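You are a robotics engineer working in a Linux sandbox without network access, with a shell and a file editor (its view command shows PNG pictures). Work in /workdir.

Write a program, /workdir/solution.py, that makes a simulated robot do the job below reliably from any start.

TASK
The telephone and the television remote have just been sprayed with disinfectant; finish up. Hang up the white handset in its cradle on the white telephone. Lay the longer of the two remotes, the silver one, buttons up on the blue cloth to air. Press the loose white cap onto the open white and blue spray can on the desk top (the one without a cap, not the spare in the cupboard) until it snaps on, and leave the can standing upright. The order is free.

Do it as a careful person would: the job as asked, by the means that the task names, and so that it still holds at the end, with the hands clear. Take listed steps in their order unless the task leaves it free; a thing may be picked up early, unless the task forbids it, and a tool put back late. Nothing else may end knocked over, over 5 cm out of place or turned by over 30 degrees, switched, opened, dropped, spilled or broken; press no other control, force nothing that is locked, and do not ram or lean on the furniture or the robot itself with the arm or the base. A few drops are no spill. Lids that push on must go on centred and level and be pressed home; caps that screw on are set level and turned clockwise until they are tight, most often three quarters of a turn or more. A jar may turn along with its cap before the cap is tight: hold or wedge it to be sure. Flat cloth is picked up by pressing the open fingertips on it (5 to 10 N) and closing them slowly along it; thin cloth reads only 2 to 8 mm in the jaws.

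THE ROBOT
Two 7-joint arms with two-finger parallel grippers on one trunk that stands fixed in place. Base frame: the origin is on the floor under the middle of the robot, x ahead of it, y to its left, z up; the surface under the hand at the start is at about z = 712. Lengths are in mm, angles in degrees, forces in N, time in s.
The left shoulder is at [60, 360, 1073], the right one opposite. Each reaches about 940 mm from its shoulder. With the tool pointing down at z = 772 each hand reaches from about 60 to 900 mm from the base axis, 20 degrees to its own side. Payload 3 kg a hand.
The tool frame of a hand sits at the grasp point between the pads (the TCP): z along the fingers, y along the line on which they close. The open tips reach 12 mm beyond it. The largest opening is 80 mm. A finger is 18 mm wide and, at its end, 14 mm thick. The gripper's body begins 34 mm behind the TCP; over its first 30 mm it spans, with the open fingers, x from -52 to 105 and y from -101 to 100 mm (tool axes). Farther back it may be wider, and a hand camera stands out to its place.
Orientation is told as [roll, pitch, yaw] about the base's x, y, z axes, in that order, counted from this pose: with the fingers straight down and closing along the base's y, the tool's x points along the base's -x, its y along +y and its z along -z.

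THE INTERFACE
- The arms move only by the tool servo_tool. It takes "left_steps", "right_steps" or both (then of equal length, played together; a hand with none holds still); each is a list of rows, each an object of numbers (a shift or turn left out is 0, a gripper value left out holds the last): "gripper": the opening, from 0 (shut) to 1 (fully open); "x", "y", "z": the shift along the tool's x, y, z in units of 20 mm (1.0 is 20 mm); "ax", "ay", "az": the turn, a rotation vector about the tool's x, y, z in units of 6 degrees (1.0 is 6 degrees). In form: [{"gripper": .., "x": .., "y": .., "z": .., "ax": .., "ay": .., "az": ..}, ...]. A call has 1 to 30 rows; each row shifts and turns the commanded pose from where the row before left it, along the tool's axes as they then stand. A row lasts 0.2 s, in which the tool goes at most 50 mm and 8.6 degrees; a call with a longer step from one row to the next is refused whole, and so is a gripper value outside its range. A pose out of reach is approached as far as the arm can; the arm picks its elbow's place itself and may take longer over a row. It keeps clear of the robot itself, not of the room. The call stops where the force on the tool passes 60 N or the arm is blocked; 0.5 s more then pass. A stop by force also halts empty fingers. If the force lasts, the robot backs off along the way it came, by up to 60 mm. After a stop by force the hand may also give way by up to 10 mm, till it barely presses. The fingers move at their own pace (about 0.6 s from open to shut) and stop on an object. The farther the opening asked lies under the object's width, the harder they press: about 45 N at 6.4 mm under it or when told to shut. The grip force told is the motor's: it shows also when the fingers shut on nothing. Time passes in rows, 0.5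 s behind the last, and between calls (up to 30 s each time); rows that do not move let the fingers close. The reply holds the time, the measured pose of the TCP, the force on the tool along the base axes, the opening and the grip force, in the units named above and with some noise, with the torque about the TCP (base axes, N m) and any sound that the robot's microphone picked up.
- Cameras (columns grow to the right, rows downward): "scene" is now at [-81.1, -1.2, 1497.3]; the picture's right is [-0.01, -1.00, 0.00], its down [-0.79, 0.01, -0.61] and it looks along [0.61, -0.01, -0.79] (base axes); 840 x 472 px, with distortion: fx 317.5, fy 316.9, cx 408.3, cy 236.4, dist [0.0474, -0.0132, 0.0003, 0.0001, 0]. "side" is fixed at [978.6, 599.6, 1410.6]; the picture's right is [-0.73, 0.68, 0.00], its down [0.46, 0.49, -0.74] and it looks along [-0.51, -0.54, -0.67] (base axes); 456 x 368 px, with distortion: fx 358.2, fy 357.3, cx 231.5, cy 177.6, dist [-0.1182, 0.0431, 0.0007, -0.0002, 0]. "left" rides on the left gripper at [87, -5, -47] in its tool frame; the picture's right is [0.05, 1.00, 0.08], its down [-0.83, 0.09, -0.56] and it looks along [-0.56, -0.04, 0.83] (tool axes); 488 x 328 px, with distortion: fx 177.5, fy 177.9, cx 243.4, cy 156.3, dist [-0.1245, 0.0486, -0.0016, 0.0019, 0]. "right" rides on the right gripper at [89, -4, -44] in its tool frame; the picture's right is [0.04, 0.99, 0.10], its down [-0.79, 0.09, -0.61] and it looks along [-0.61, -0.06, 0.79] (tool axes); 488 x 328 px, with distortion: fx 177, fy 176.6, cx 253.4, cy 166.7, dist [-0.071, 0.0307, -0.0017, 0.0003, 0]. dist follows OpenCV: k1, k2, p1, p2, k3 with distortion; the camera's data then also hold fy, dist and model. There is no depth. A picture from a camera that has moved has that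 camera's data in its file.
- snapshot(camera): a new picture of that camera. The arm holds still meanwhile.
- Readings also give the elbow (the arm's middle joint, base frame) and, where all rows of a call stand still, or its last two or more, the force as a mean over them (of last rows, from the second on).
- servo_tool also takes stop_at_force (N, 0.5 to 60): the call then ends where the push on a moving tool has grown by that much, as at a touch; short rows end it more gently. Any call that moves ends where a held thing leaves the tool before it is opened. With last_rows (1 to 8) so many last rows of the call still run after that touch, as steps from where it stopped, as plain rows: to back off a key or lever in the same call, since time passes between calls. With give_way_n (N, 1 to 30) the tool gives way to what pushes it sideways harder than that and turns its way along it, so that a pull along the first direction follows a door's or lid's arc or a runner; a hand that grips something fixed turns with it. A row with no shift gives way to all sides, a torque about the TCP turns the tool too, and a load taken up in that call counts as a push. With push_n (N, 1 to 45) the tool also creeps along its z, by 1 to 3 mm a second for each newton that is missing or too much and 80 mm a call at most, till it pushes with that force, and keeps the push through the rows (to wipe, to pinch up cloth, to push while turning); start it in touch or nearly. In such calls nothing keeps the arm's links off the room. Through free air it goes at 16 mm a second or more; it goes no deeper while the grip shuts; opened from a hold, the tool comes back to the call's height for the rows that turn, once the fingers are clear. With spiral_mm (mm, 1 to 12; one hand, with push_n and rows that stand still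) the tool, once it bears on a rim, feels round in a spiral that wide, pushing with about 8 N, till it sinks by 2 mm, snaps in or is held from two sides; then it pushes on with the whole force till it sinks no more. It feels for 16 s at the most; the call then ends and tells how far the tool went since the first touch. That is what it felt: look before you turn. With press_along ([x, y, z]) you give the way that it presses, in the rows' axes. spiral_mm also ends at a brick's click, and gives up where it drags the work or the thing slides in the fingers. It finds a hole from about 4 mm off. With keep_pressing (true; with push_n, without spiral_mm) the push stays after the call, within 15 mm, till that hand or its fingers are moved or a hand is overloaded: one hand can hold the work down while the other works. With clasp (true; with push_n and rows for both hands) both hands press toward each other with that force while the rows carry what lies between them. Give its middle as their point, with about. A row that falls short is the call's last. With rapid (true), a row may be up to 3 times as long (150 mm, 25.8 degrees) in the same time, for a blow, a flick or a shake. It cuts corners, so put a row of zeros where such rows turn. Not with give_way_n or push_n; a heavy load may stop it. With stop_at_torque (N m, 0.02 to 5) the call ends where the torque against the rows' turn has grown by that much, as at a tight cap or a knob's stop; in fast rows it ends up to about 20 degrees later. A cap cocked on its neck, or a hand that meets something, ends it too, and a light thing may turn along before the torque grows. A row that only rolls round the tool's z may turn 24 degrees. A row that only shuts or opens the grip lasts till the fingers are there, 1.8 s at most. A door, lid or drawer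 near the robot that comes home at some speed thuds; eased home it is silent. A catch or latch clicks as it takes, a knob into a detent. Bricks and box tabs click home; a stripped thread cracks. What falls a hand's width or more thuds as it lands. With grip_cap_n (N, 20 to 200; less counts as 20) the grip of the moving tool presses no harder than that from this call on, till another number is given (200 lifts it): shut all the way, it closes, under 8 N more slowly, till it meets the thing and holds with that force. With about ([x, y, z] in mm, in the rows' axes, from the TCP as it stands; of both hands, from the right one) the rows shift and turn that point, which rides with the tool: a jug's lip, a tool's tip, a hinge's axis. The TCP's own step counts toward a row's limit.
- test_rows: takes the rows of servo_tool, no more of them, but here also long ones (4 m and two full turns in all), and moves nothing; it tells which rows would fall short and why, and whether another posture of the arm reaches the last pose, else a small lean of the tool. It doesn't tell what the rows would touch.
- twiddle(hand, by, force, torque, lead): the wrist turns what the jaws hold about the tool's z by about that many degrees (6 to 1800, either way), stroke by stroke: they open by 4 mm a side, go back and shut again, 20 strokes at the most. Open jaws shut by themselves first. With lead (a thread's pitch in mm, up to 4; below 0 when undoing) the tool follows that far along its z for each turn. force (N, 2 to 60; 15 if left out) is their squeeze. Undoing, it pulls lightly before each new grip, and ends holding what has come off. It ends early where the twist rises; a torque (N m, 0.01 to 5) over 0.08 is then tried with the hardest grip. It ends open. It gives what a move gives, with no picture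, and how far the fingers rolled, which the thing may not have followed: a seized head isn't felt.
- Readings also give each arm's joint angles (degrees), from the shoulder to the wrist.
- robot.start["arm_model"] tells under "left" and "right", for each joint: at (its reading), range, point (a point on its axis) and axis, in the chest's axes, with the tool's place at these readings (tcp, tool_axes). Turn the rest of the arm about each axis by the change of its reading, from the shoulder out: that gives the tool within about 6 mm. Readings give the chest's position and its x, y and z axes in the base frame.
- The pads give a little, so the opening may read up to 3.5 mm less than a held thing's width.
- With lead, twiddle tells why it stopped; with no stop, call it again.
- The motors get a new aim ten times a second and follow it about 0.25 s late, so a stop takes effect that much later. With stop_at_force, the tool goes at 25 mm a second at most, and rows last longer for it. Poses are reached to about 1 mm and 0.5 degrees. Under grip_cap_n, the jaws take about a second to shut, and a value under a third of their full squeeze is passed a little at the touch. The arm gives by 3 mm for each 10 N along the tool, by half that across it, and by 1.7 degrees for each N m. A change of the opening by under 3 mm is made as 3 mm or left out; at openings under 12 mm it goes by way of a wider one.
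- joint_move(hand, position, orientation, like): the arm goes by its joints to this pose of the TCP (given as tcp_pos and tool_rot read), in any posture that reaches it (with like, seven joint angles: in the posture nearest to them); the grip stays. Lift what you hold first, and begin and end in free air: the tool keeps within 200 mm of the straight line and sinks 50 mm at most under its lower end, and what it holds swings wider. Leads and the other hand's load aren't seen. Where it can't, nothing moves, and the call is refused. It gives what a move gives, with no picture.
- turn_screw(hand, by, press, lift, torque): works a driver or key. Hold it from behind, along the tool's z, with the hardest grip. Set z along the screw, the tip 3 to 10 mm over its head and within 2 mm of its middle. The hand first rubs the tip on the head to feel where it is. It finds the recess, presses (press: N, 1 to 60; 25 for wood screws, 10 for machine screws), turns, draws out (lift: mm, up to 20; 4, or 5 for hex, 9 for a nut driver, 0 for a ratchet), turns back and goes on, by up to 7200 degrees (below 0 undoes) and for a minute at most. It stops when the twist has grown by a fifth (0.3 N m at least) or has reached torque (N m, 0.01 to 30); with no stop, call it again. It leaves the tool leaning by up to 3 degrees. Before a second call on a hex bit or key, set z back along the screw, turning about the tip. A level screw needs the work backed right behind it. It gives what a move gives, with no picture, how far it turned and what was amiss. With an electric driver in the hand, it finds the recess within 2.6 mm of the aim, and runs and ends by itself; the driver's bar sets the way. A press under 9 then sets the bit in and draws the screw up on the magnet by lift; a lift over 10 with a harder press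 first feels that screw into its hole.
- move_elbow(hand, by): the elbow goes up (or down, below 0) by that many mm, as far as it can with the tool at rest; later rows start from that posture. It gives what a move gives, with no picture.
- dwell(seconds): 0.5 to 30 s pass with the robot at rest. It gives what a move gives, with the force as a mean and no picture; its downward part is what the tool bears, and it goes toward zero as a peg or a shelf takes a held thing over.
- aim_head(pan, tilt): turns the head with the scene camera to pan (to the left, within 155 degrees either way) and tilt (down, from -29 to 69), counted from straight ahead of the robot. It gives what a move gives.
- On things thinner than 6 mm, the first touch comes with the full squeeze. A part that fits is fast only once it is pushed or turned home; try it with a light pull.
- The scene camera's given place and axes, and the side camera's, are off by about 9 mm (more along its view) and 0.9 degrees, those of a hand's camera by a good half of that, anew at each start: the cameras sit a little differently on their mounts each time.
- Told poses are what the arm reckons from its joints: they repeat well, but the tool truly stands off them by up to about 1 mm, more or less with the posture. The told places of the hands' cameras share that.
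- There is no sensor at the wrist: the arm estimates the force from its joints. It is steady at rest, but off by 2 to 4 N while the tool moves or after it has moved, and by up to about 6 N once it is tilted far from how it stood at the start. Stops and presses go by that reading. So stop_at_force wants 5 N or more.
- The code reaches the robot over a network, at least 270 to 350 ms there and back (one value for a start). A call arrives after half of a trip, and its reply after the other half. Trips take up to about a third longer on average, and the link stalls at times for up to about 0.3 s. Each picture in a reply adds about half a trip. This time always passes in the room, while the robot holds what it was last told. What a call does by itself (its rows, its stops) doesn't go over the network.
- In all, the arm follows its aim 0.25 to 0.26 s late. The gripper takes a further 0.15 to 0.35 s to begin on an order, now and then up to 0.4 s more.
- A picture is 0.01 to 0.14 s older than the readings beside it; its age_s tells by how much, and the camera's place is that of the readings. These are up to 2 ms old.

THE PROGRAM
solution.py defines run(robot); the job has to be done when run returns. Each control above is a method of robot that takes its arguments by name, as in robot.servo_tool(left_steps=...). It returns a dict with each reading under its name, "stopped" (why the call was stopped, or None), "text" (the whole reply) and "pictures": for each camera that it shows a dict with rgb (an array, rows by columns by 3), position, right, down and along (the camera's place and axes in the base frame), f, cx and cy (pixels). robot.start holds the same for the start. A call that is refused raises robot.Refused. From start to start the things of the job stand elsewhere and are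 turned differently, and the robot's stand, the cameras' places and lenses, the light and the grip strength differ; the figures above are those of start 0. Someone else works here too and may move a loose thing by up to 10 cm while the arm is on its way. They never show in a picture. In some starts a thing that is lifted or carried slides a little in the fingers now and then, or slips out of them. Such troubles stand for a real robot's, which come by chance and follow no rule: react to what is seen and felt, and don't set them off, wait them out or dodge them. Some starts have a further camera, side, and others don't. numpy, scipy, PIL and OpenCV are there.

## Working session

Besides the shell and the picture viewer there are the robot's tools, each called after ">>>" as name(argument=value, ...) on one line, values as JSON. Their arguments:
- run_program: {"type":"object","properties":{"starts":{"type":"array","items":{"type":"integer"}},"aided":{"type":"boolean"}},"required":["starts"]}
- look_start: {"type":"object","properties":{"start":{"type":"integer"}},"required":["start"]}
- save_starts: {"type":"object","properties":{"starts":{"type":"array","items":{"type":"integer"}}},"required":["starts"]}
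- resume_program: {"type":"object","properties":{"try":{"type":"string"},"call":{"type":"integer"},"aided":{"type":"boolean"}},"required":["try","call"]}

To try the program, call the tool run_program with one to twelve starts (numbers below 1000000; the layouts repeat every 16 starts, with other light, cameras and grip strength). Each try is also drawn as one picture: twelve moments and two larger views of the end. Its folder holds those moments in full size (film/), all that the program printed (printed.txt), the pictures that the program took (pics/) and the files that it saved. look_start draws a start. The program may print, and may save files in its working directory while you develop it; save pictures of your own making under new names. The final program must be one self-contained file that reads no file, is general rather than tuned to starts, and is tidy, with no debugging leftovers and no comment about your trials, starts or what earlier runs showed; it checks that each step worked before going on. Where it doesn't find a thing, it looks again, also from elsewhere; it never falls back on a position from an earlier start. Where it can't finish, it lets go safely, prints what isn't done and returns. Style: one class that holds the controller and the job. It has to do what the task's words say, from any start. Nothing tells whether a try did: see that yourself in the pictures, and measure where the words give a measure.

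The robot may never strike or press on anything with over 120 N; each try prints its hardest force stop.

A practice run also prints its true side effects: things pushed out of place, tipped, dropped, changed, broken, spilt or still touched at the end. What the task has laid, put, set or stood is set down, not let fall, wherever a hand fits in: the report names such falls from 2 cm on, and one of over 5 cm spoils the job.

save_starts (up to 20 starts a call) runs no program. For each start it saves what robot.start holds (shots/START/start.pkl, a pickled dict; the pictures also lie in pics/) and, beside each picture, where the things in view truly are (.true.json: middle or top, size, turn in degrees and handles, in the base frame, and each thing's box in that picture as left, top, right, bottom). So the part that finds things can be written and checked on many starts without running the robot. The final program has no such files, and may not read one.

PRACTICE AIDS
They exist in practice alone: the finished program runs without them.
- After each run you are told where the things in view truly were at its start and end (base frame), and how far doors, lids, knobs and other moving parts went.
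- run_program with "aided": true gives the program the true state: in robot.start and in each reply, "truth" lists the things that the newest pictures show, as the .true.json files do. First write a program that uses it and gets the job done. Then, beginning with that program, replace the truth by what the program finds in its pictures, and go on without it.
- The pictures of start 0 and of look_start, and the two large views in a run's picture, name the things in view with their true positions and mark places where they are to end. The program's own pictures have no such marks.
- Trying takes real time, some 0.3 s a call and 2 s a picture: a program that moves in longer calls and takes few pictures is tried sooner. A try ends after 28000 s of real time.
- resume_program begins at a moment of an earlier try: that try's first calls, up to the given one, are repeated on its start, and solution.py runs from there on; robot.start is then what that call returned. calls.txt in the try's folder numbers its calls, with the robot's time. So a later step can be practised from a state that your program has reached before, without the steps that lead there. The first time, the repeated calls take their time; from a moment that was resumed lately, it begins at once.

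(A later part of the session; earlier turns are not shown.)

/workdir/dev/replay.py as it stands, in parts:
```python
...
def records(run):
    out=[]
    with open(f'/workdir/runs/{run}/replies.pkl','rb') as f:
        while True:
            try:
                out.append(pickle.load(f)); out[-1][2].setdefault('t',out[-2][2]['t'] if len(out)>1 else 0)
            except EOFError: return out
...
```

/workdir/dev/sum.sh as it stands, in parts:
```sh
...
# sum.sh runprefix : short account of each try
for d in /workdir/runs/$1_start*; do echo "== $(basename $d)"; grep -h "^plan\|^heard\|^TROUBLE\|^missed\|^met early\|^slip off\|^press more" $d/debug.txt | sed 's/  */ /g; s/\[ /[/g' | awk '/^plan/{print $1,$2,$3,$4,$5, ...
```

>>> run_program(starts=[144,145,147], aided=true)

```text
start 144: the program ran to its end; ended at 845 s after 439 calls; force stops 0; side effects: handset is still touched; handset cord is still touched; tv remote lies mostly off the cloth; picture: runs/025_start144/film.png
truly, at the start (base frame, mm): telephone handset middle [572.0, 95.0, 733.0], turned -55.0 degrees; telephone cradle top [665.0, 323.0, 744.0], turned -91.0 degrees; television remote middle [349.0, -193.0, 723.0], turned 175.0 degrees; blue screen cloth middle [379.0, 176.0, 715.0], its own corners [[455.0, 250.0, 716.0], [309.0, 252.0, 715.0], [307.0, 107.0, 715.0], [451.0, 105.0, 715.0]], 100% lying open; disinfectant spray can middle [635.0, -61.0, 792.0], turned -64.0 degrees; disinfectant spray button middle [635.0, -61.0, 881.0], slid to -0.0 (shut 0.0, open 2.0); green fogger cap middle [439.0, 17.0, 838.0], turned -122.0 degrees; order sheet middle [575.0, -309.0, 712.0], its own corners [[675.0, -175.0, 712.0], [471.0, -179.0, 712.0], [475.0, -443.0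, 712.0], [680.0, -439.0, 712.0]], 100% lying open; black cleaner cap middle [424.0, -404.0, 869.0], turned 174.0 degrees; telephone redial key middle [615.0, 261.0, 746.0], slid to -0.0 (shut 0.0, open 2.0); television remote last channel button middle [406.0, -198.0, 735.0], slid to -0.0 (shut 0.0, open 1.0); telephone flash key middle [615.0, 231.0, 746.0], slid to -0.0 (shut 0.0, open 2.0); green fogger can middle [439.0, 17.0, 774.0], turned -122.0 degrees; telephone star key middle [642.0, 265.0, 746.0], slid to -0.0 (shut 0.0, open 2.0); coiled handset cord middle [471.0, 164.0, 723.0]; telephone number zero key middle [641.0, 246.0, 746.0], slid to -0.0 (shut 0.0, open 2.0)
truly, at the end (base frame, mm): telephone handset middle [402.0, 386.0, 746.0], turned -19.0 degrees; telephone cradle top [665.0, 323.0, 744.0], turned -91.0 degrees; television remote middle [349.0, -193.0, 723.0], turned 175.0 degrees; blue screen cloth middle [382.0, 166.0, 716.0], its own corners [[453.0, 249.0, 715.0], [313.0, 236.0, 715.0], [314.0, 90.0, 715.0], [459.0, 102.0, 715.0]], 100% lying open; disinfectant spray can middle [635.0, -61.0, 792.0], turned -64.0 degrees; coiled handset cord middle [411.0, 253.0, 729.0]; telephone redial key middle [615.0, 262.0, 746.0], slid to -0.0 (shut 0.0, open 2.0); telephone flash key middle [615.0, 231.0, 746.0], slid to -0.0 (shut 0.0, open 2.0); telephone star key middle [642.0, 265.0, 746.0], slid to -0.0 (shut 0.0, open 2.0); telephone number zero key middle [641.0, 246.0, 746.0], slid to -0.0 (shut 0.0, open 2.0); telephone hash key middle [641.0, 226.0, 746.0], slid to -0.0 (shut 0.0, open 2.0); white spray cap middle [326.0, 40.0, 734.0], turned 179.0 degrees; telephone number seven key middle [661.0, 265.0, 746.0], slid to -0.0 (shut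 0.0, open 2.0); telephone middle [661.0, 280.0, 732.0], turned -91.0 degrees; telephone number eight key middle [660.0, 246.0, 746.0], slid to -0.0 (shut 0.0, open 2.0); telephone number nine key middle [660.0, 226.0, 746.0], slid to -0.0 (shut 0.0, open 2.0)
truly, parts that move: disinfectant spray button slides from 0 (shut) to 2 (open) mm: -0 at the start, -0 to -0 on the way, -0 at the end; telephone redial key slides from 0 (shut) to 2 (open) mm: -0 at the start, -0 to -0 on the way, -0 at the end; television remote last channel button slides from 0 (shut) to 1 (open) mm: -0 at the start, -0 to -0 on the way, -0 at the end; telephone flash key slides from 0 (shut) to 2 (open) mm: -0 at the start, -0 to -0 on the way, -0 at the end; telephone star key slides from 0 (shut) to 2 (open) mm: -0 at the start, -0 to -0 on the way, -0 at the end; telephone number zero key slides from 0 (shut) to 2 (open) mm: -0 at the start, -0 to -0 on the way, -0 at the end; television remote number zero button slides from 0 (shut) to 1 (open) mm: -0 at the start, -0 to -0 on the way, -0 at the end; card case lid turns from 0 (shut) to 115 (open) degrees: -0 at the start, -0 to -0 on the way, -0 at the end
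Trouble: dropped
Trouble: the handset slipped out of the fingers
Trouble: the right hand did not get where it was sent
Trouble while withdrawing: the right hand did not get where it was sent
Trouble while withdrawing: the right hand did not get where it was sent
Trouble: the right hand did not get where it was sent
Trouble while withdrawing: the right hand did not get where it was sent
Trouble while withdrawing: the right hand did not get where it was sent
handset False
Trouble while withdrawing: the right hand did not get where it was sent
Trouble while withdrawing: the right hand did not get where it was sent

start 145: the program ran to its end; ended at 963 s after 456 calls; force stops 0; side effects: handset tipped; tv remote lies mostly off the cloth; picture: runs/025_start145/film.png
truly, at the start (base frame, mm): telephone handset middle [636.0, 125.0, 708.0], turned 136.0 degrees; telephone cradle top [647.0, 380.0, 719.0], turned -86.0 degrees; television remote middle [390.0, -123.0, 698.0], turned -11.0 degrees; blue screen cloth middle [380.0, 214.0, 691.0], its own corners [[448.0, 292.0, 691.0], [305.0, 282.0, 690.0], [316.0, 140.0, 690.0], [456.0, 151.0, 690.0]], 100% lying open; disinfectant spray can middle [586.0, -31.0, 766.0], turned -129.0 degrees; disinfectant spray button middle [586.0, -31.0, 853.0], slid to -0.0 (shut 0.0, open 2.0); telephone redial key middle [603.0, 316.0, 721.0], slid to -0.0 (shut 0.0, open 2.0); telephone flash key middle [605.0, 286.0, 721.0], slid to -0.0 (shut 0.0, open 2.0); telephone star key middle [629.0, 322.0, 721.0], slid to -0.0 (shut 0.0, open 2.0); telephone number zero key middle [630.0, 303.0, 721.0], slid to -0.0 (shut 0.0, open 2.0); coiled handset cord middle [621.0, 277.0, 721.0]; telephone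 hash key middle [632.0, 284.0, 721.0], slid to -0.0 (shut 0.0, open 2.0); telephone number seven key middle [648.0, 323.0, 721.0], slid to -0.0 (shut 0.0, open 2.0); telephone number eight key middle [649.0, 304.0, 721.0], slid to -0.0 (shut 0.0, open 2.0); telephone number nine key middle [650.0, 285.0, 721.0], slid to -0.0 (shut 0.0, open 2.0); telephone number four key middle [666.0, 324.0, 721.0], slid to -0.0 (shut 0.0, open 2.0)
truly, at the end (base frame, mm): telephone handset middle [604.0, 137.0, 708.0], turned 60.0 degrees; telephone cradle top [647.0, 380.0, 719.0], turned -86.0 degrees; television remote middle [390.0, -123.0, 698.0], turned -11.0 degrees; blue screen cloth middle [380.0, 214.0, 691.0], its own corners [[448.0, 292.0, 691.0], [305.0, 282.0, 690.0], [316.0, 140.0, 690.0], [456.0, 151.0, 690.0]], 100% lying open; disinfectant spray can middle [586.0, -31.0, 766.0], turned -129.0 degrees; stereo power button middle [445.0, 728.0, 771.0], slid to -0.0 (shut 0.0, open 2.0); black cleaner cap middle [471.0, -349.0, 841.0], turned 179.0 degrees; stereo source button middle [474.0, 730.0, 771.0], slid to -0.0 (shut 0.0, open 2.0); stereo tuning knob middle [456.0, 782.0, 780.0], turned to 0.0 degrees (shut 0.0, open 270.0)
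truly, parts that move: disinfectant spray button slides from 0 (shut) to 2 (open) mm: -0 at the start, -0 to -0 on the way, -0 at the end; telephone redial key slides from 0 (shut) to 2 (open) mm: -0 at the start, -0 to -0 on the way, -0 at the end; telephone flash key slides from 0 (shut) to 2 (open) mm: -0 at the start, -0 to -0 on the way, -0 at the end; telephone star key slides from 0 (shut) to 2 (open) mm: -0 at the start, -0 to -0 on the way, -0 at the end; telephone number zero key slides from 0 (shut) to 2 (open) mm: -0 at the start, -0 to -0 on the way, -0 at the end; telephone hash key slides from 0 (shut) to 2 (open) mm: -0 at the start, -0 to -0 on the way, -0 at the end; telephone number seven key slides from 0 (shut) to 2 (open) mm: -0 at the start, -0 to -0 on the way, -0 at the end; telephone number eight key slides from 0 (shut) to 2 (open) mm: -0 at the start, -0 to -0 on the way, -0 at the end
Trouble: dropped
Trouble: the handset slipped out of the fingers
Trouble: the handset slipped out of the fingers
Trouble: the handset slipped out of the fingers
Trouble: the handset slipped out of the fingers
Trouble: the handset slipped out of the fingers
Trouble: the handset slipped out of the fingers
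handset False

start 147: the program ran to its end; ended at 686 s after 330 calls; force stops 0; side effects: tv remote lies mostly off the cloth; picture: runs/025_start147/film.png
truly, at the start (base frame, mm): telephone handset middle [757.0, -174.0, 738.0], turned -105.0 degrees; telephone cradle top [668.0, 325.0, 745.0], turned -89.0 degrees; television remote middle [371.0, -177.0, 724.0], turned -162.0 degrees; blue screen cloth middle [384.0, 165.0, 716.0], its own corners [[458.0, 243.0, 716.0], [310.0, 239.0, 716.0], [314.0, 93.0, 716.0], [460.0, 96.0, 715.0]], 100% lying open; disinfectant spray can middle [582.0, -136.0, 794.0], turned -20.0 degrees; disinfectant spray button middle [582.0, -136.0, 884.0], slid to -0.0 (shut 0.0, open 2.0); black cleaner cap middle [450.0, -421.0, 872.0], turned 176.0 degrees; order sheet middle [601.0, -319.0, 713.0], its own corners [[699.0, -180.0, 713.0], [492.0, -189.0, 713.0], [503.0, -457.0, 713.0], [711.0, -448.0, 713.0]], 100% lying open; telephone redial key middle [620.0, 260.0, 747.0], slid to -0.0 (shut 0.0, open 2.0); telephone flash key middle [621.0, 229.0, 747.0], slid to -0.0 (shut 0.0, open 2.0); green fogger cap middle [453.0, 22.0, 840.0], turned -128.0 degrees; telephone star key middle [647.0, 265.0, 747.0], slid to -0.0 (shut 0.0, open 2.0); telephone number zero key middle [648.0, 245.0, 747.0], slid to -0.0 (shut 0.0, open 2.0); telephone number seven key middle [667.0, 265.0, 747.0], slid to -0.0 (shut 0.0, open 2.0); telephone hash key middle [648.0, 226.0, 747.0], slid to -0.0 (shut 0.0, open 2.0); telephone number eight key middle [667.0, 246.0, 747.0], slid to -0.0 (shut 0.0, open 2.0)
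truly, at the end (base frame, mm): telephone handset middle [667.0, 323.0, 767.0], turned -88.0 degrees; telephone cradle top [669.0, 325.0, 745.0], turned -89.0 degrees; television remote middle [371.0, -177.0, 724.0], turned -162.0 degrees; blue screen cloth middle [384.0, 165.0, 716.0], its own corners [[458.0, 243.0, 717.0], [310.0, 240.0, 716.0], [314.0, 93.0, 716.0], [460.0, 97.0, 715.0]], 100% lying open; disinfectant spray can middle [582.0, -136.0, 794.0], turned -20.0 degrees; black cleaner cap middle [450.0, -421.0, 872.0], turned 176.0 degrees; stereo power button middle [477.0, 694.0, 799.0], slid to -0.0 (shut 0.0, open 2.0); stereo source button middle [508.0, 695.0, 799.0], slid to -0.0 (shut 0.0, open 2.0); stereo tuning knob middle [491.0, 749.0, 809.0], turned to 0.0 degrees (shut 0.0, open 270.0); black screen cleaner can middle [450.0, -421.0, 786.0], turned 176.0 degrees; second binder clip lever middle [492.0, -632.0, 735.0], turned to -0.0 degrees (shut 0.0, open 38.0)
truly, parts that move: disinfectant spray button slides from 0 (shut) to 2 (open) mm: -0 at the start, -0 to -0 on the way, -0 at the end; telephone redial key slides from 0 (shut) to 2 (open) mm: -0 at the start, -0 to -0 on the way, -0 at the end; telephone flash key slides from 0 (shut) to 2 (open) mm: -0 at the start, -0 to -0 on the way, -0 at the end; telephone star key slides from 0 (shut) to 2 (open) mm: -0 at the start, -0 to -0 on the way, -0 at the end; telephone number zero key slides from 0 (shut) to 2 (open) mm: -0 at the start, -0 to -0 on the way, -0 at the end; telephone number seven key slides from 0 (shut) to 2 (open) mm: -0 at the start, -0 to -0 on the way, -0 at the end; telephone hash key slides from 0 (shut) to 2 (open) mm: -0 at the start, -0 to -0 on the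 way, -0 at the end; telephone number eight key slides from 0 (shut) to 2 (open) mm: -0 at the start, -0 to -0 on the way, -0 at the end
Trouble: the handset slipped out of the fingers
Trouble: dropped
handset True
```

```bash
cd /workdir && for s in 144 145 147; do echo == $s; grep -v "^follow\|^in place\|^find \(can\|cap\|phone\|remote\)" runs/025_start$s/debug.txt | sed 's/  */ /g; s/), (\[.*//' | cut -c1-170 | tail -n +6; done; cat dev/pt.py dev/jj.py
```

```text
== 144
DROP 140.7 handset [586. 127. 863.] 150
TROUBLE 144.4 dropped
find handset [([572.9, 95.9, 739.9], 87, 0.96, 0.68
plan handset True left set cost 212 at [ 0. -5. 32.] 21 [-119. -3. -3.] [-200. 0. -2.] to [666. 76. 738.] -20 88 None 483 592
take handset 19.6 21.4 29.9 [-0.3 0.3 0.8]
carry 257.8 195 [2.8, -0.6, -2.7]
load 257.8 [0.1 1.1 0.4] [-0. 1.5 0.2] 0.8 0.8
load 266.5 [ 0.1 -0.4 0.1] [ 0. -0.1 -0. ] 0.79 0.78
load 271.3 [-0.1 0.3 -0.1] [-0. 0.1 -0. ] 0.82 0.82
touch 278.5 handset True [ 1. -1.2 -1.5] [0.4, 0.3, -0.2]
put 279.9 handset [ 1.1 -0.8 -1.8] [-2.3, 2.5, 8.1]
missed left 285.5 [-1.3 0.4 4.1] [ 0.4 -0.2 0.1] [678. 106. 792.]
find handset [([683.3, 128.0, 756.1], 178, 0.94, 0.85
plan handset True left set cost 285 at [ 0. -0. 26.] 38 [-5. 0. -2.] [-40. -0. -0.] to [583. 78. 756.] -40 180 None 592 524
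take handset 37.4 38.3 30.0 [-0.6 0.1 0.6]
TROUBLE 360.9 the handset slipped out of the fingers
plan handset True left set cost 301 at [-22. -0. 26.] 38 [-174. -0. 1.] [-100. 0. 0.] to [425. 393. 756.] 80 180 None 561 306
take handset 38.0 38.3 30.1 [-0.5 0. -0.1]
carry 477.7 150 [0.1, -0.6, -2.1]
load 477.7 [-1.4 0.5 4. ] [-0. -1.9 -0.2] 0.93 0.92
load 484.8 [-0. 0.1 -0.2] [ 0. -0. -0.] 0.92 0.91
load 489.6 [-0. 0.2 0.1] [ 0. -0.1 0. ] 0.95 0.95
touch 495.5 handset True [ 0.6 0.1 -1.2] [0.2, -0.7, -2.7]
put 496.9 handset [ 0.6 0.1 -1.2] [-0.4, -0.4, 6.0]
plan handset True left set cost 224 at [66. 4. 5.] 49 [-10. 60. 0.] [-90. -31. 0.] to [425. 415. 738.] 0 88 None 535 396
take handset 48.6 48.8 30.0 [-0. -0. 0.4]
carry 576.2 150 [2.5, -2.0, -6.5]
load 576.2 [-0.6 -0.4 3.7] [ 0. -1. -0.2] 0.24 0.22
load 582.9 [-0.8 -0.6 1.4] [ 0.1 3.3 -0.5] 0.39 0.38
load 587.4 [-3.1 -0.3 1.6] [0. 3. 1.3] 0.28 0.27
touch 594.1 handset True [0.2 0.6 0.8] [0.6, -1.8, -3.1]
put 595.5 handset [-0.1 1.2 -0.1] [-2.1, 0.1, 5.1]
plan handset True left set cost 89 at [66. 5. 8.] 49 [ 90. -10. 0.] [110. 51. 0.] to [421. 373. 723.] 20 29 None 365 377
take handset 48.8 48.8 30.3 [-0.1 0.2 0.4]
carry 673.9 150 [3.3, -2.0, -5.1]
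load 673.9 [ 0. 0.3 -1.4] [ 0. -6.7 -0.5] 0.84 0.84
load 681.0 [-0. -0. 0.] [ 0.1 -0.4 0.2] 0.93 0.92
load 684.9 [-0.1 0.2 0.1] [-0. 0.2 0. ] 0.97 0.97
touch 690.5 handset True [0.1 0.2 0.5] [2.5, -2.6, -5.1]
put 691.9 handset [ 0.8 0.4 -1.1] [2.2, -0.4, 2.2]
missed left 699.6 [-4. 0.6 1.8] [-0.1 1.1 -0. ] [470. 435. 758.]
find handset [([418.2, 389.2, 737.8], 89, 0.97, 0.75
plan handset False right set cost 108 at [-66. 5. 8.] 49 [134. -9. 0.] [170. 51. 0.] to [358. 391. 723.] 80 29 None 679 668
plan handset True right set cost 111 at [-66. 5. 8.] 49 [134. -9. 0.] [170. 51. 0.] to [408. 391. 723.] 80 29 None 679 679
take handset 48.6 48.8 30.0 [ 0. 0. -0.7]
carry 785.9 150 [-2.9, 0.2, -0.5]
load 785.9 [-1.3 1.8 -1.1] [-0. -2.4 -1.9] 0.93 0.93
load 792.0 [-0.1 -0.3 0. ] [-0. -0.1 -0.2] 0.94 0.94
load 795.7 [-0.1 0.1 0.1] [ 0. -0. -0.] 0.94 0.94
touch 801.6 handset True [ 0.4 -0.5 -1.3] [-3.9, 0.1, 1.6]
put 803.0 handset [ 0.7 -0.3 -1.3] [-4.3, -0.8, 4.5]
missed right 809.4 [-1.6 0. 13.3] [0. 0. 0.] [357. 334. 759.]
missed right 811.9 [-1.6 0. 13.3] [0. 0. 0.] [357. 334. 759.]
TROUBLE 811.9 the right hand did not get where it was sent
missed right 814.2 [-171.4 6.4 126.7] [0. 0. 0.] [366. 332. 963.]
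missed right 816.6 [-171.4 6.4 126.7] [0. 0. 0.] [366. 332. 963.]
missed right 819.0 [-171.4 6.4 126.7] [0. 0. 0.] [366. 332. 963.]
missed right 821.3 [-171.4 6.4 126.7] [0. 0. 0.] [366. 332. 963.]
missed right 823.6 [-171.4 6.4 126.7] [0. 0. 0.] [366. 332. 963.]
missed right 826.0 [-171.4 6.4 126.7] [0. 0. 0.] [366. 332. 963.]
TROUBLE 826.0 the right hand did not get where it was sent
missed right 828.3 [-171.4 6.4 126.7] [0. 0. 0.] [366. 332. 963.]
missed right 830.6 [-171.4 6.4 126.8] [0. 0. 0.] [366. 332. 963.]
missed right 832.9 [-171.5 6.4 126.6] [0. 0. 0.] [367. 332. 963.]
missed right 835.2 [-171.5 6.4 126.6] [0. 0. 0.] [367. 332. 963.]
missed right 837.6 [-171.4 6.4 126.7] [0. 0. 0.] [366. 332. 963.]
missed right 840.0 [-171.4 6.4 126.7] [0. 0. 0.] [366. 332. 963.]
missed right 842.2 [-171.4 6.4 126.8] [0. 0. 0.] [366. 332. 963.]
missed right 844.6 [-171.4 6.4 126.7] [0. 0. 0.] [366. 332. 963.]
== 145
DROP 145.6 handset [636. 149. 840.] 150
TROUBLE 149.3 dropped
find handset [([766.5, 109.3, 731.0], 180, 0.97, 0.81
plan handset True left set cost 262 at [-65. 3. 3.] 48 [ 7. -35. 0.] [90. 57. 0.] to [416. 480. 714.] 0 88 None 578 393
take handset 44.7 48.0 50.9 [-0.9 -0. -2. ]
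TROUBLE 254.3 the handset slipped out of the fingers
plan handset True left set cost 274 at [-65. 3. 3.] 48 [ 10. -35. 0.] [90. 57. 0.] to [725. 483. 714.] 0 88 None 584 624
take handset 45.0 48.0 50.7 [-1.2 0.1 -1. ]
TROUBLE 357.5 the handset slipped out of the fingers
plan handset True left set cost 284 at [-22. -0. 25.] 38 [-77. 0. -0.] [-120. 0. 0.] to [383. 414. 732.] -120 180 None 684 299
missed left 438.5 [-1.8 -3.7 1.2] [0.3 0.1 0.3] [778. 135. 937.]
take handset 36.9 37.7 51.8 [ 0.4 -0.2 -0.5]
TROUBLE 469.8 the handset slipped out of the fingers
find handset [([796.7, 134.8, 731.4], 179, 0.98, 0.85
plan handset True left set cost 277 at [-65. 3. 3.] 48 [ 34. -34. 0.] [90. 57. 0.] to [397. 406. 714.] 0 88 None 597 337
take handset 45.0 48.0 51.0 [-0.7 -1. -1.9]
TROUBLE 573.9 the handset slipped out of the fingers
plan handset True left set cost 285 at [-65. 3. 3.] 48 [ 35. -35. 0.] [90. 57. 0.] to [403. 460. 714.] 0 88 None 601 373
take handset 45.0 48.0 50.2 [-1.1 -0.1 -1. ]
TROUBLE 679.0 the handset slipped out of the fingers
plan handset True left set cost 270 at [65. 3. 3.] 48 [ 35. -35. 0.] [70. 57. 0.] to [667. 113. 714.] -20 88 None 711 686
take handset 47.3 48.0 52.0 [ 0.4 -0.2 0.5]
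TROUBLE 783.0 the handset slipped out of the fingers
plan handset True left set cost 294 at [-22. -0. 25.] 38 [-54. 0. -0.] [-40. -0. -0.] to [610. 138. 732.] -40 180 None 697 510
take handset 36.9 37.7 52.3 [ 0.4 0.2 -0.3]
carry 899.8 150 [0.5, 1.1, -4.5]
load 899.8 [ 0.4 -0. 4.4] [-0. 3.6 0.3] 0.83 0.76
load 907.2 [ 0.1 -0.2 0.2] [-0. 0. 0.1] 0.84 0.84
load 912.0 [-0.1 -0. -0. ] [0. 0. 0.2] 0.85 0.85
touch 919.1 handset True [ 0.3 -0.5 -1.7] [-1.3, -2.1, -2.1]
put 920.5 handset [ 0.9 -0.8 -2.2] [-2.4, -0.9, 7.5]
missed left 926.2 [1.6 0.1 3.9] [-0.3 -0.7 -0. ] [595. 150. 758.]
== 147
take handset 49.7 49.6 25.4 [ 0.2 0.1 -0.5]
TROUBLE 139.2 the handset slipped out of the fingers
plan handset True right set cost 152 at [67. 5. 8.] 50 [ 67. -12. 0.] [250. 51. 0.] to [425. 282. 724.] 160 29 None 697 583
take handset 49.5 49.6 24.4 [-0.2 -0.7 -0.1]
carry 263.9 240 [0.0, 2.2, -0.9]
load 263.9 [-2.2 0.9 3.3] [ 0. 7.5 -0. ] 0.33 0.28
load 274.6 [-0.1 0.7 5.5] [ 0.1 14.9 -0.6] 0.5 0.36
load 279.6 [-1. -0.1 0.2] [ 0. -2.2 0. ] 0.59 0.59
touch 285.6 handset True [-0.4 0.7 10.1] [0.2, 1.0, -0.7]
put 286.9 handset [0.2 1.3 7.8] [0.0, 0.7, 2.1]
load 293.8 [-2.5 -0.9 -5.1] [-0. -9. 2.1] 0.69 0.66
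slip off 40 -50 -3.1
find handset [([412.0, 354.2, 739.7], 92, 0.99, 0.9
plan handset False left set cost 93 at [67. 5. 8.] 50 [-107. -12. 0.] [-210. 51. -0.] to [403. 359. 724.] 60 29 None 250 287
plan handset True left set cost 93 at [67. 5. 8.] 50 [-107. -12. 0.] [-210. 51. -0.] to [453. 409. 724.] 60 29 None 250 338
take handset 49.5 49.6 25.3 [-0.7 -0. 0.3]
carry 387.1 150 [-1.5, 0.8, -1.8]
load 387.1 [ 2.3 0.4 -1.4] [ 0.4 -10. -2. ] 0.72 0.71
load 401.3 [-0.1 0.5 0.2] [ 0.1 -0.3 -0. ] 0.79 0.77
load 406.1 [-0. -0.3 -0.2] [0.1 0. 0.1] 0.78 0.77
touch 412.8 handset True [-0.6 0.4 4.4] [-1.2, 0.7, 2.9]
put 414.2 handset [-0.7 0.2 4. ] [-0.9, 1.4, 4.1]
plan handset True left set cost 5 at [ 0. 0. 31.] 38 [57. 0. 0.] [1. 0. 0.] to [668. 324. 745.] 1 0 phone 338 529
take handset 38.1 38.4 25.2 [ 0.3 0.2 -0.8]
DROP 504.1 handset [545. 368. 864.] 151
TROUBLE 507.6 dropped
find handset [([511.9, 322.5, 712.3], 0, 1.0, 1.04
plan handset True left set cost 20 at [-15. 0. 31.] 39 [77. 0. 0.] [1. 0. 0.] to [669. 324. 745.] 1 0 phone 384 515
take handset 38.1 38.5 25.0 [ 0.1 0.4 -0.2]
carry 611.4 150 [-0.4, 0.7, -1.2]
run-up (-150, 60, 0) 195 [0.3, -0.1, -1.4]
load 615.7 [-0.2 0.7 0. ] [0. 0.4 0.1] 0.84 0.84
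load 623.9 [ 0.3 -0.1 0.3] [-0. 0.1 0. ] 0.9 0.89
load 634.8 [ 2.1 -0. 4.6] [ 0.1 3.9 -0.1] 0.72 0.71
load 639.1 [-0. -0.2 0. ] [ 0.1 -0.1 -0.1] 0.74 0.74
heard 645.7 click
touch 645.7 handset True [-0.6 1. -0.1] [-1.3, -0.1, 0.8]
put 647.1 handset [ 0.5 -0.2 -0.3] [-2.6, 0.4, 8.2]
eased [654.3 325. 779.9] [-0.4, 0.0, 3.4]
# pt.py run cols scale gain times... : snapshots nearest to these robot times
import sys; sys.path.insert(0,'/workdir/dev')
from replay import *; from mont import mont
F=Fake(sys.argv[1]); ims=[]
for t in sys.argv[5:]:
    n=min(F.snaps,key=lambda n:abs(F.R[n][2]['t']-float(t))); i=cv2.imread(F.reply(n)['file'])
    if i.shape[1]>600: i=i[90:418,176:664].copy()
    cv2.putText(i,f"{n} t{F.R[n][2]['t']:.0f}",(5,15),0,0.5,(0,255,255),1); ims.append(i)
mont(ims,'/workdir/dev/v.png',int(sys.argv[2]),float(sys.argv[3]),float(sys.argv[4]))
# jj.py run hand t0 t1
import sys; sys.path.insert(0,'/workdir/dev')
from replay import *; import numpy as np
np.set_printoptions(suppress=True,precision=0,linewidth=200)
h=sys.argv[2]; I=lambda a:np.round(a).astype(int).tolist()
for n,a,r in records(sys.argv[1]):
    if float(sys.argv[3])<=r['t']<=float(sys.argv[4]) and (h+'_steps' in a or a.get('hand')==h) and n!='test_rows':
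        print(r['t'],I(r[h+'_tcp_pos']),I(r[h+'_tool_rot']),'J',I(r[h+'_joint angles']),'E',I(r[h+'_elbow']),'F',I(r[h+'_force']),(r.get('stopped') or '')[:60],[ (k,v) for k,v in r.items() if 'allow' in k] if len(sys.argv)>5 else '')
```

View /workdir/runs/025_start144/film.png

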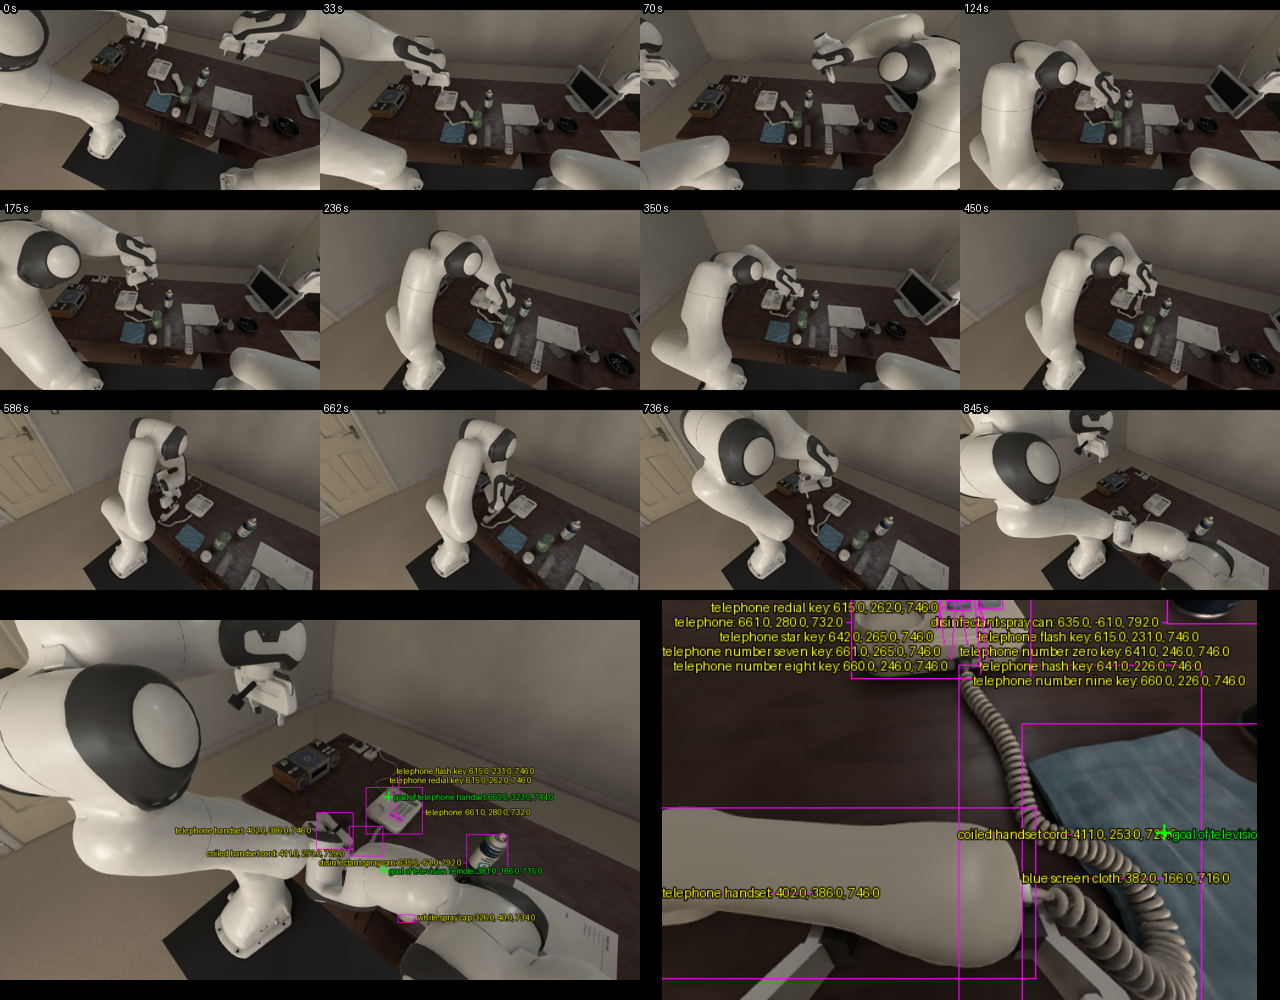

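```bash
cd /workdir/dev && python jj.py 025_start144 right 745 820 | cut -c1-200; python - <<'E'
from replay import *
R=records('025_start144')
for i,(n,a,r) in enumerate(R):
    if 808<r['t']<815 and n=='servo_tool': print(i,r['text'][:900]);print('--')
E
grep -n " 6[0-4][0-9]\.\| 73[0-9]\." ../runs/025_start144/calls.txt | cut -c1-100 | tail -32
```

```text
749.4 [381, 321, 965] [0, -8, 132] J [47, 44, 23, 74, -8, 62, -65] E [222, -137, 1249] F [-1, 0, 2]  
750.6 [381, 331, 964] [0, -9, 134] J [48, 46, 23, 70, -9, 64, -66] E [222, -129, 1238] F [-1, 0, 2]  
753.3 [381, 331, 963] [0, -9, 134] J [48, 46, 23, 70, -9, 63, -66] E [222, -129, 1238] F [-2, -1, 2]  
759.9 [380, 333, 832] [0, -9, 134] J [50, 57, 21, 71, -11, 53, -66] E [237, -108, 1181] F [-3, -1, 2]  
764.7 [377, 335, 777] [0, -9, 134] J [50, 62, 20, 69, -12, 48, -66] E [240, -99, 1150] F [-2, 0, 2]  
767.9 [376, 336, 764] [0, -9, 134] J [51, 64, 20, 68, -12, 48, -66] E [238, -95, 1141] F [-1, -1, 0]  
770.9 [374, 338, 743] [0, -9, 134] J [52, 67, 19, 65, -13, 48, -66] E [237, -90, 1123] F [-2, 0, 2]  
774.1 [374, 338, 744] [0, -8, 134] J [52, 67, 19, 65, -13, 48, -66] E [237, -91, 1124] F [-2, 0, 1]  
776.1 [374, 338, 773] [0, -9, 134] J [51, 64, 20, 67, -12, 49, -66] E [237, -95, 1144] F [-1, -1, -3]  
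779.6 [374, 338, 863] [0, -9, 134] J [50, 54, 22, 70, -11, 55, -65] E [232, -111, 1195] F [-2, -1, -2]  
784.6 [396, 326, 862] [0, 51, 170] J [75, 54, -3, 73, -58, 62, -63] E [141, -66, 1190] F [-3, 0, -1]  
790.7 [396, 326, 774] [-3, 53, 167] J [76, 66, -5, 66, -60, 60, -56] E [142, -49, 1128] F [-3, 2, 1]  
794.2 [396, 327, 751] [-3, 54, 167] J [77, 69, -5, 63, -60, 61, -55] E [142, -46, 1107] F [-3, 0, 0]  
797.2 [396, 327, 751] [-3, 53, 166] J [76, 69, -5, 63, -60, 60, -55] E [143, -46, 1108] F [-2, 0, -1]  
801.6 [396, 326, 730] [-3, 53, 166] J [76, 72, -5, 60, -60, 60, -55] E [144, -45, 1090] F [-4, 0, 2] stopped in row 12 (right hand): the force on the tool change 
803.0 [397, 327, 730] [-3, 54, 166] J [76, 73, -5, 60, -60, 60, -55] E [143, -45, 1088] F [-4, -1, 4]  
804.8 [396, 327, 729] [-3, 54, 166] J [76, 73, -5, 60, -60, 60, -55] E [144, -45, 1089] F [-4, 0, 0]  
808.1 [366, 332, 750] [-3, 54, 166] J [79, 69, -4, 64, -59, 62, -54] E [130, -43, 1110] F [-3, 0, -2]  
810.6 [366, 332, 750] [-3, 54, 166] J [79, 69, -4, 64, -59, 62, -54] E [130, -43, 1110] F [-2, 0, -2]  
812.9 [366, 332, 750] [-3, 54, 166] J [79, 69, -4, 64, -59, 62, -54] E [130, -43, 1110] F [-3, 0, -2]  
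815.2 [366, 332, 750] [-3, 54, 166] J [79, 69, -4, 64, -59, 62, -54] E [130, -43, 1110] F [-3, 0, -2]  
817.6 [366, 332, 750] [-3, 54, 166] J [79, 69, -4, 64, -59, 62, -54] E [130, -43, 1110] F [-3, 0, -2]  
820.0 [366, 332, 750] [-3, 54, 166] J [79, 69, -4, 64, -59, 62, -54] E [130, -43, 1110] F [-3, 0, -2]  
408 t: 808.1
left_tcp_pos: [329.4, 600.2, 1150.1]
left_tool_rot: [-0.1, 0.3, 0.0]
left_force: [-0.6, -2.3, -1.7]
left_ft_torque: [0.27, 0.06, -0.28]
left_gripper_width: 79.8
left_finger_force: 0.0
left_joint angles: [-14.2, -39.0, -21.8, 140.5, -14.0, 77.2, -28.2]
left_elbow: [-83.0, 356.0, 1367.2]
right_tcp_pos: [366.5, 332.1, 749.9]
right_tool_rot: [-2.9, 53.5, 166.4]
right_force: [-2.6, 0.3, -1.6]
right_ft_torque: [-0.1, -0.4, 0.09]
right_gripper_width: 63.6
right_finger_force: 0.1
right_joint angles: [78.6, 68.8, -4.2, 63.7, -59.4, 62.2, -54.0]
right_elbow: [129.9, -43.1, 1109.9]
right hand out of reach, approached as far as the arm can: row 12 (row 12: the arm would meet the other arm; short by 4.0 mm and 0.0 degrees)
right joints allow a turn about the tool's z of: [50.0, 0.0]
chest position: [-0.0, 0.1, 1072.8]
chest axes: [[1.0, 0.0, 0.0], [0.0, 1.0, 0.0], [0.0, 0.0, 1.0]]
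head pan, 
--
410 t: 810.6
left_tcp_pos: [329.4, 600.2, 1150.1]
left_tool_rot: [-0.1, 0.3, 0.0]
left_force: [-0.6, -2.3, -1.7]
left_ft_torque: [0.26, 0.06, -0.28]
left_gripper_width: 79.8
left_finger_force: 0.1
left_joint angles: [-14.2, -39.0, -21.8, 140.5, -14.0, 77.2, -28.2]
left_elbow: [-83.0, 356.0, 1367.2]
right_tcp_pos: [366.5, 332.1, 749.9]
right_tool_rot: [-2.9, 53.5, 166.4]
right_force: [-2.5, 0.3, -1.6]
right_ft_torque: [-0.11, -0.4, 0.08]
right_gripper_width: 63.6
right_finger_force: 0.0
right_joint angles: [78.6, 68.8, -4.2, 63.7, -59.4, 62.2, -54.0]
right_elbow: [129.9, -43.1, 1109.9]
right hand out of reach, approached as far as the arm can: row 2 (row 2: the arm would meet the other arm; short by 3.0 mm and 0.0 degrees)
right joints allow a turn about the tool's z of: [50.0, 0.0]
chest position: [-0.0, 0.1, 1072.8]
chest axes: [[1.0, 0.0, 0.0], [0.0, 1.0, 0.0], [0.0, 0.0, 1.0]]
head pan, t
--
412 t: 812.9
left_tcp_pos: [329.4, 600.2, 1150.1]
left_tool_rot: [-0.1, 0.3, 0.0]
left_force: [-0.6, -2.3, -1.7]
left_ft_torque: [0.26, 0.05, -0.29]
left_gripper_width: 79.8
left_finger_force: 0.2
left_joint angles: [-14.2, -39.0, -21.8, 140.5, -14.0, 77.2, -28.2]
left_elbow: [-83.0, 356.0, 1367.2]
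right_tcp_pos: [366.5, 332.1, 749.9]
right_tool_rot: [-2.9, 53.5, 166.4]
right_force: [-2.6, 0.3, -1.5]
right_ft_torque: [-0.1, -0.39, 0.09]
right_gripper_width: 63.6
right_finger_force: 0.0
right_joint angles: [78.6, 68.8, -4.2, 63.7, -59.4, 62.2, -54.0]
right_elbow: [129.9, -43.1, 1109.9]
right hand out of reach, approached as far as the arm can: row 1 (row 1: the arm would meet the other arm; short by 5.0 mm and 0.0 degrees)
right joints allow a turn about the tool's z of: [50.0, 0.0]
chest position: [-0.0, 0.1, 1072.8]
chest axes: [[1.0, 0.0, 0.0], [0.0, 1.0, 0.0], [0.0, 0.0, 1.0]]
head pan, t
--
299:299 605.1 s servo_tool
300:300 606.4 s dwell
301:301 607.6 s servo_tool
302:302 610.4 s servo_tool
303:303 611.7 s dwell
304:304 612.1 s snapshot
305:305 616.4 s servo_tool
306:306 617.8 s dwell
307:307 618.1 s snapshot
308:308 622.9 s servo_tool
309:309 624.2 s dwell
310:310 624.5 s snapshot
311:311 626.0 s aim_head
312:312 627.3 s dwell
313:313 627.6 s snapshot
314:314 631.7 s servo_tool
315:315 633.0 s dwell
316:316 634.4 s test_rows
317:317 639.0 s servo_tool
318:318 640.3 s dwell
319:319 641.5 s servo_tool
320:320 641.8 s snapshot
321:321 648.0 s servo_tool
322:322 649.4 s dwell
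323:323 649.7 s snapshot
364:364 730.9 s servo_tool
365:365 732.2 s dwell
366:366 732.5 s snapshot
367:367 734.0 s aim_head
368:368 735.3 s dwell
369:369 735.6 s snapshot
370:370 739.8 s servo_tool
```

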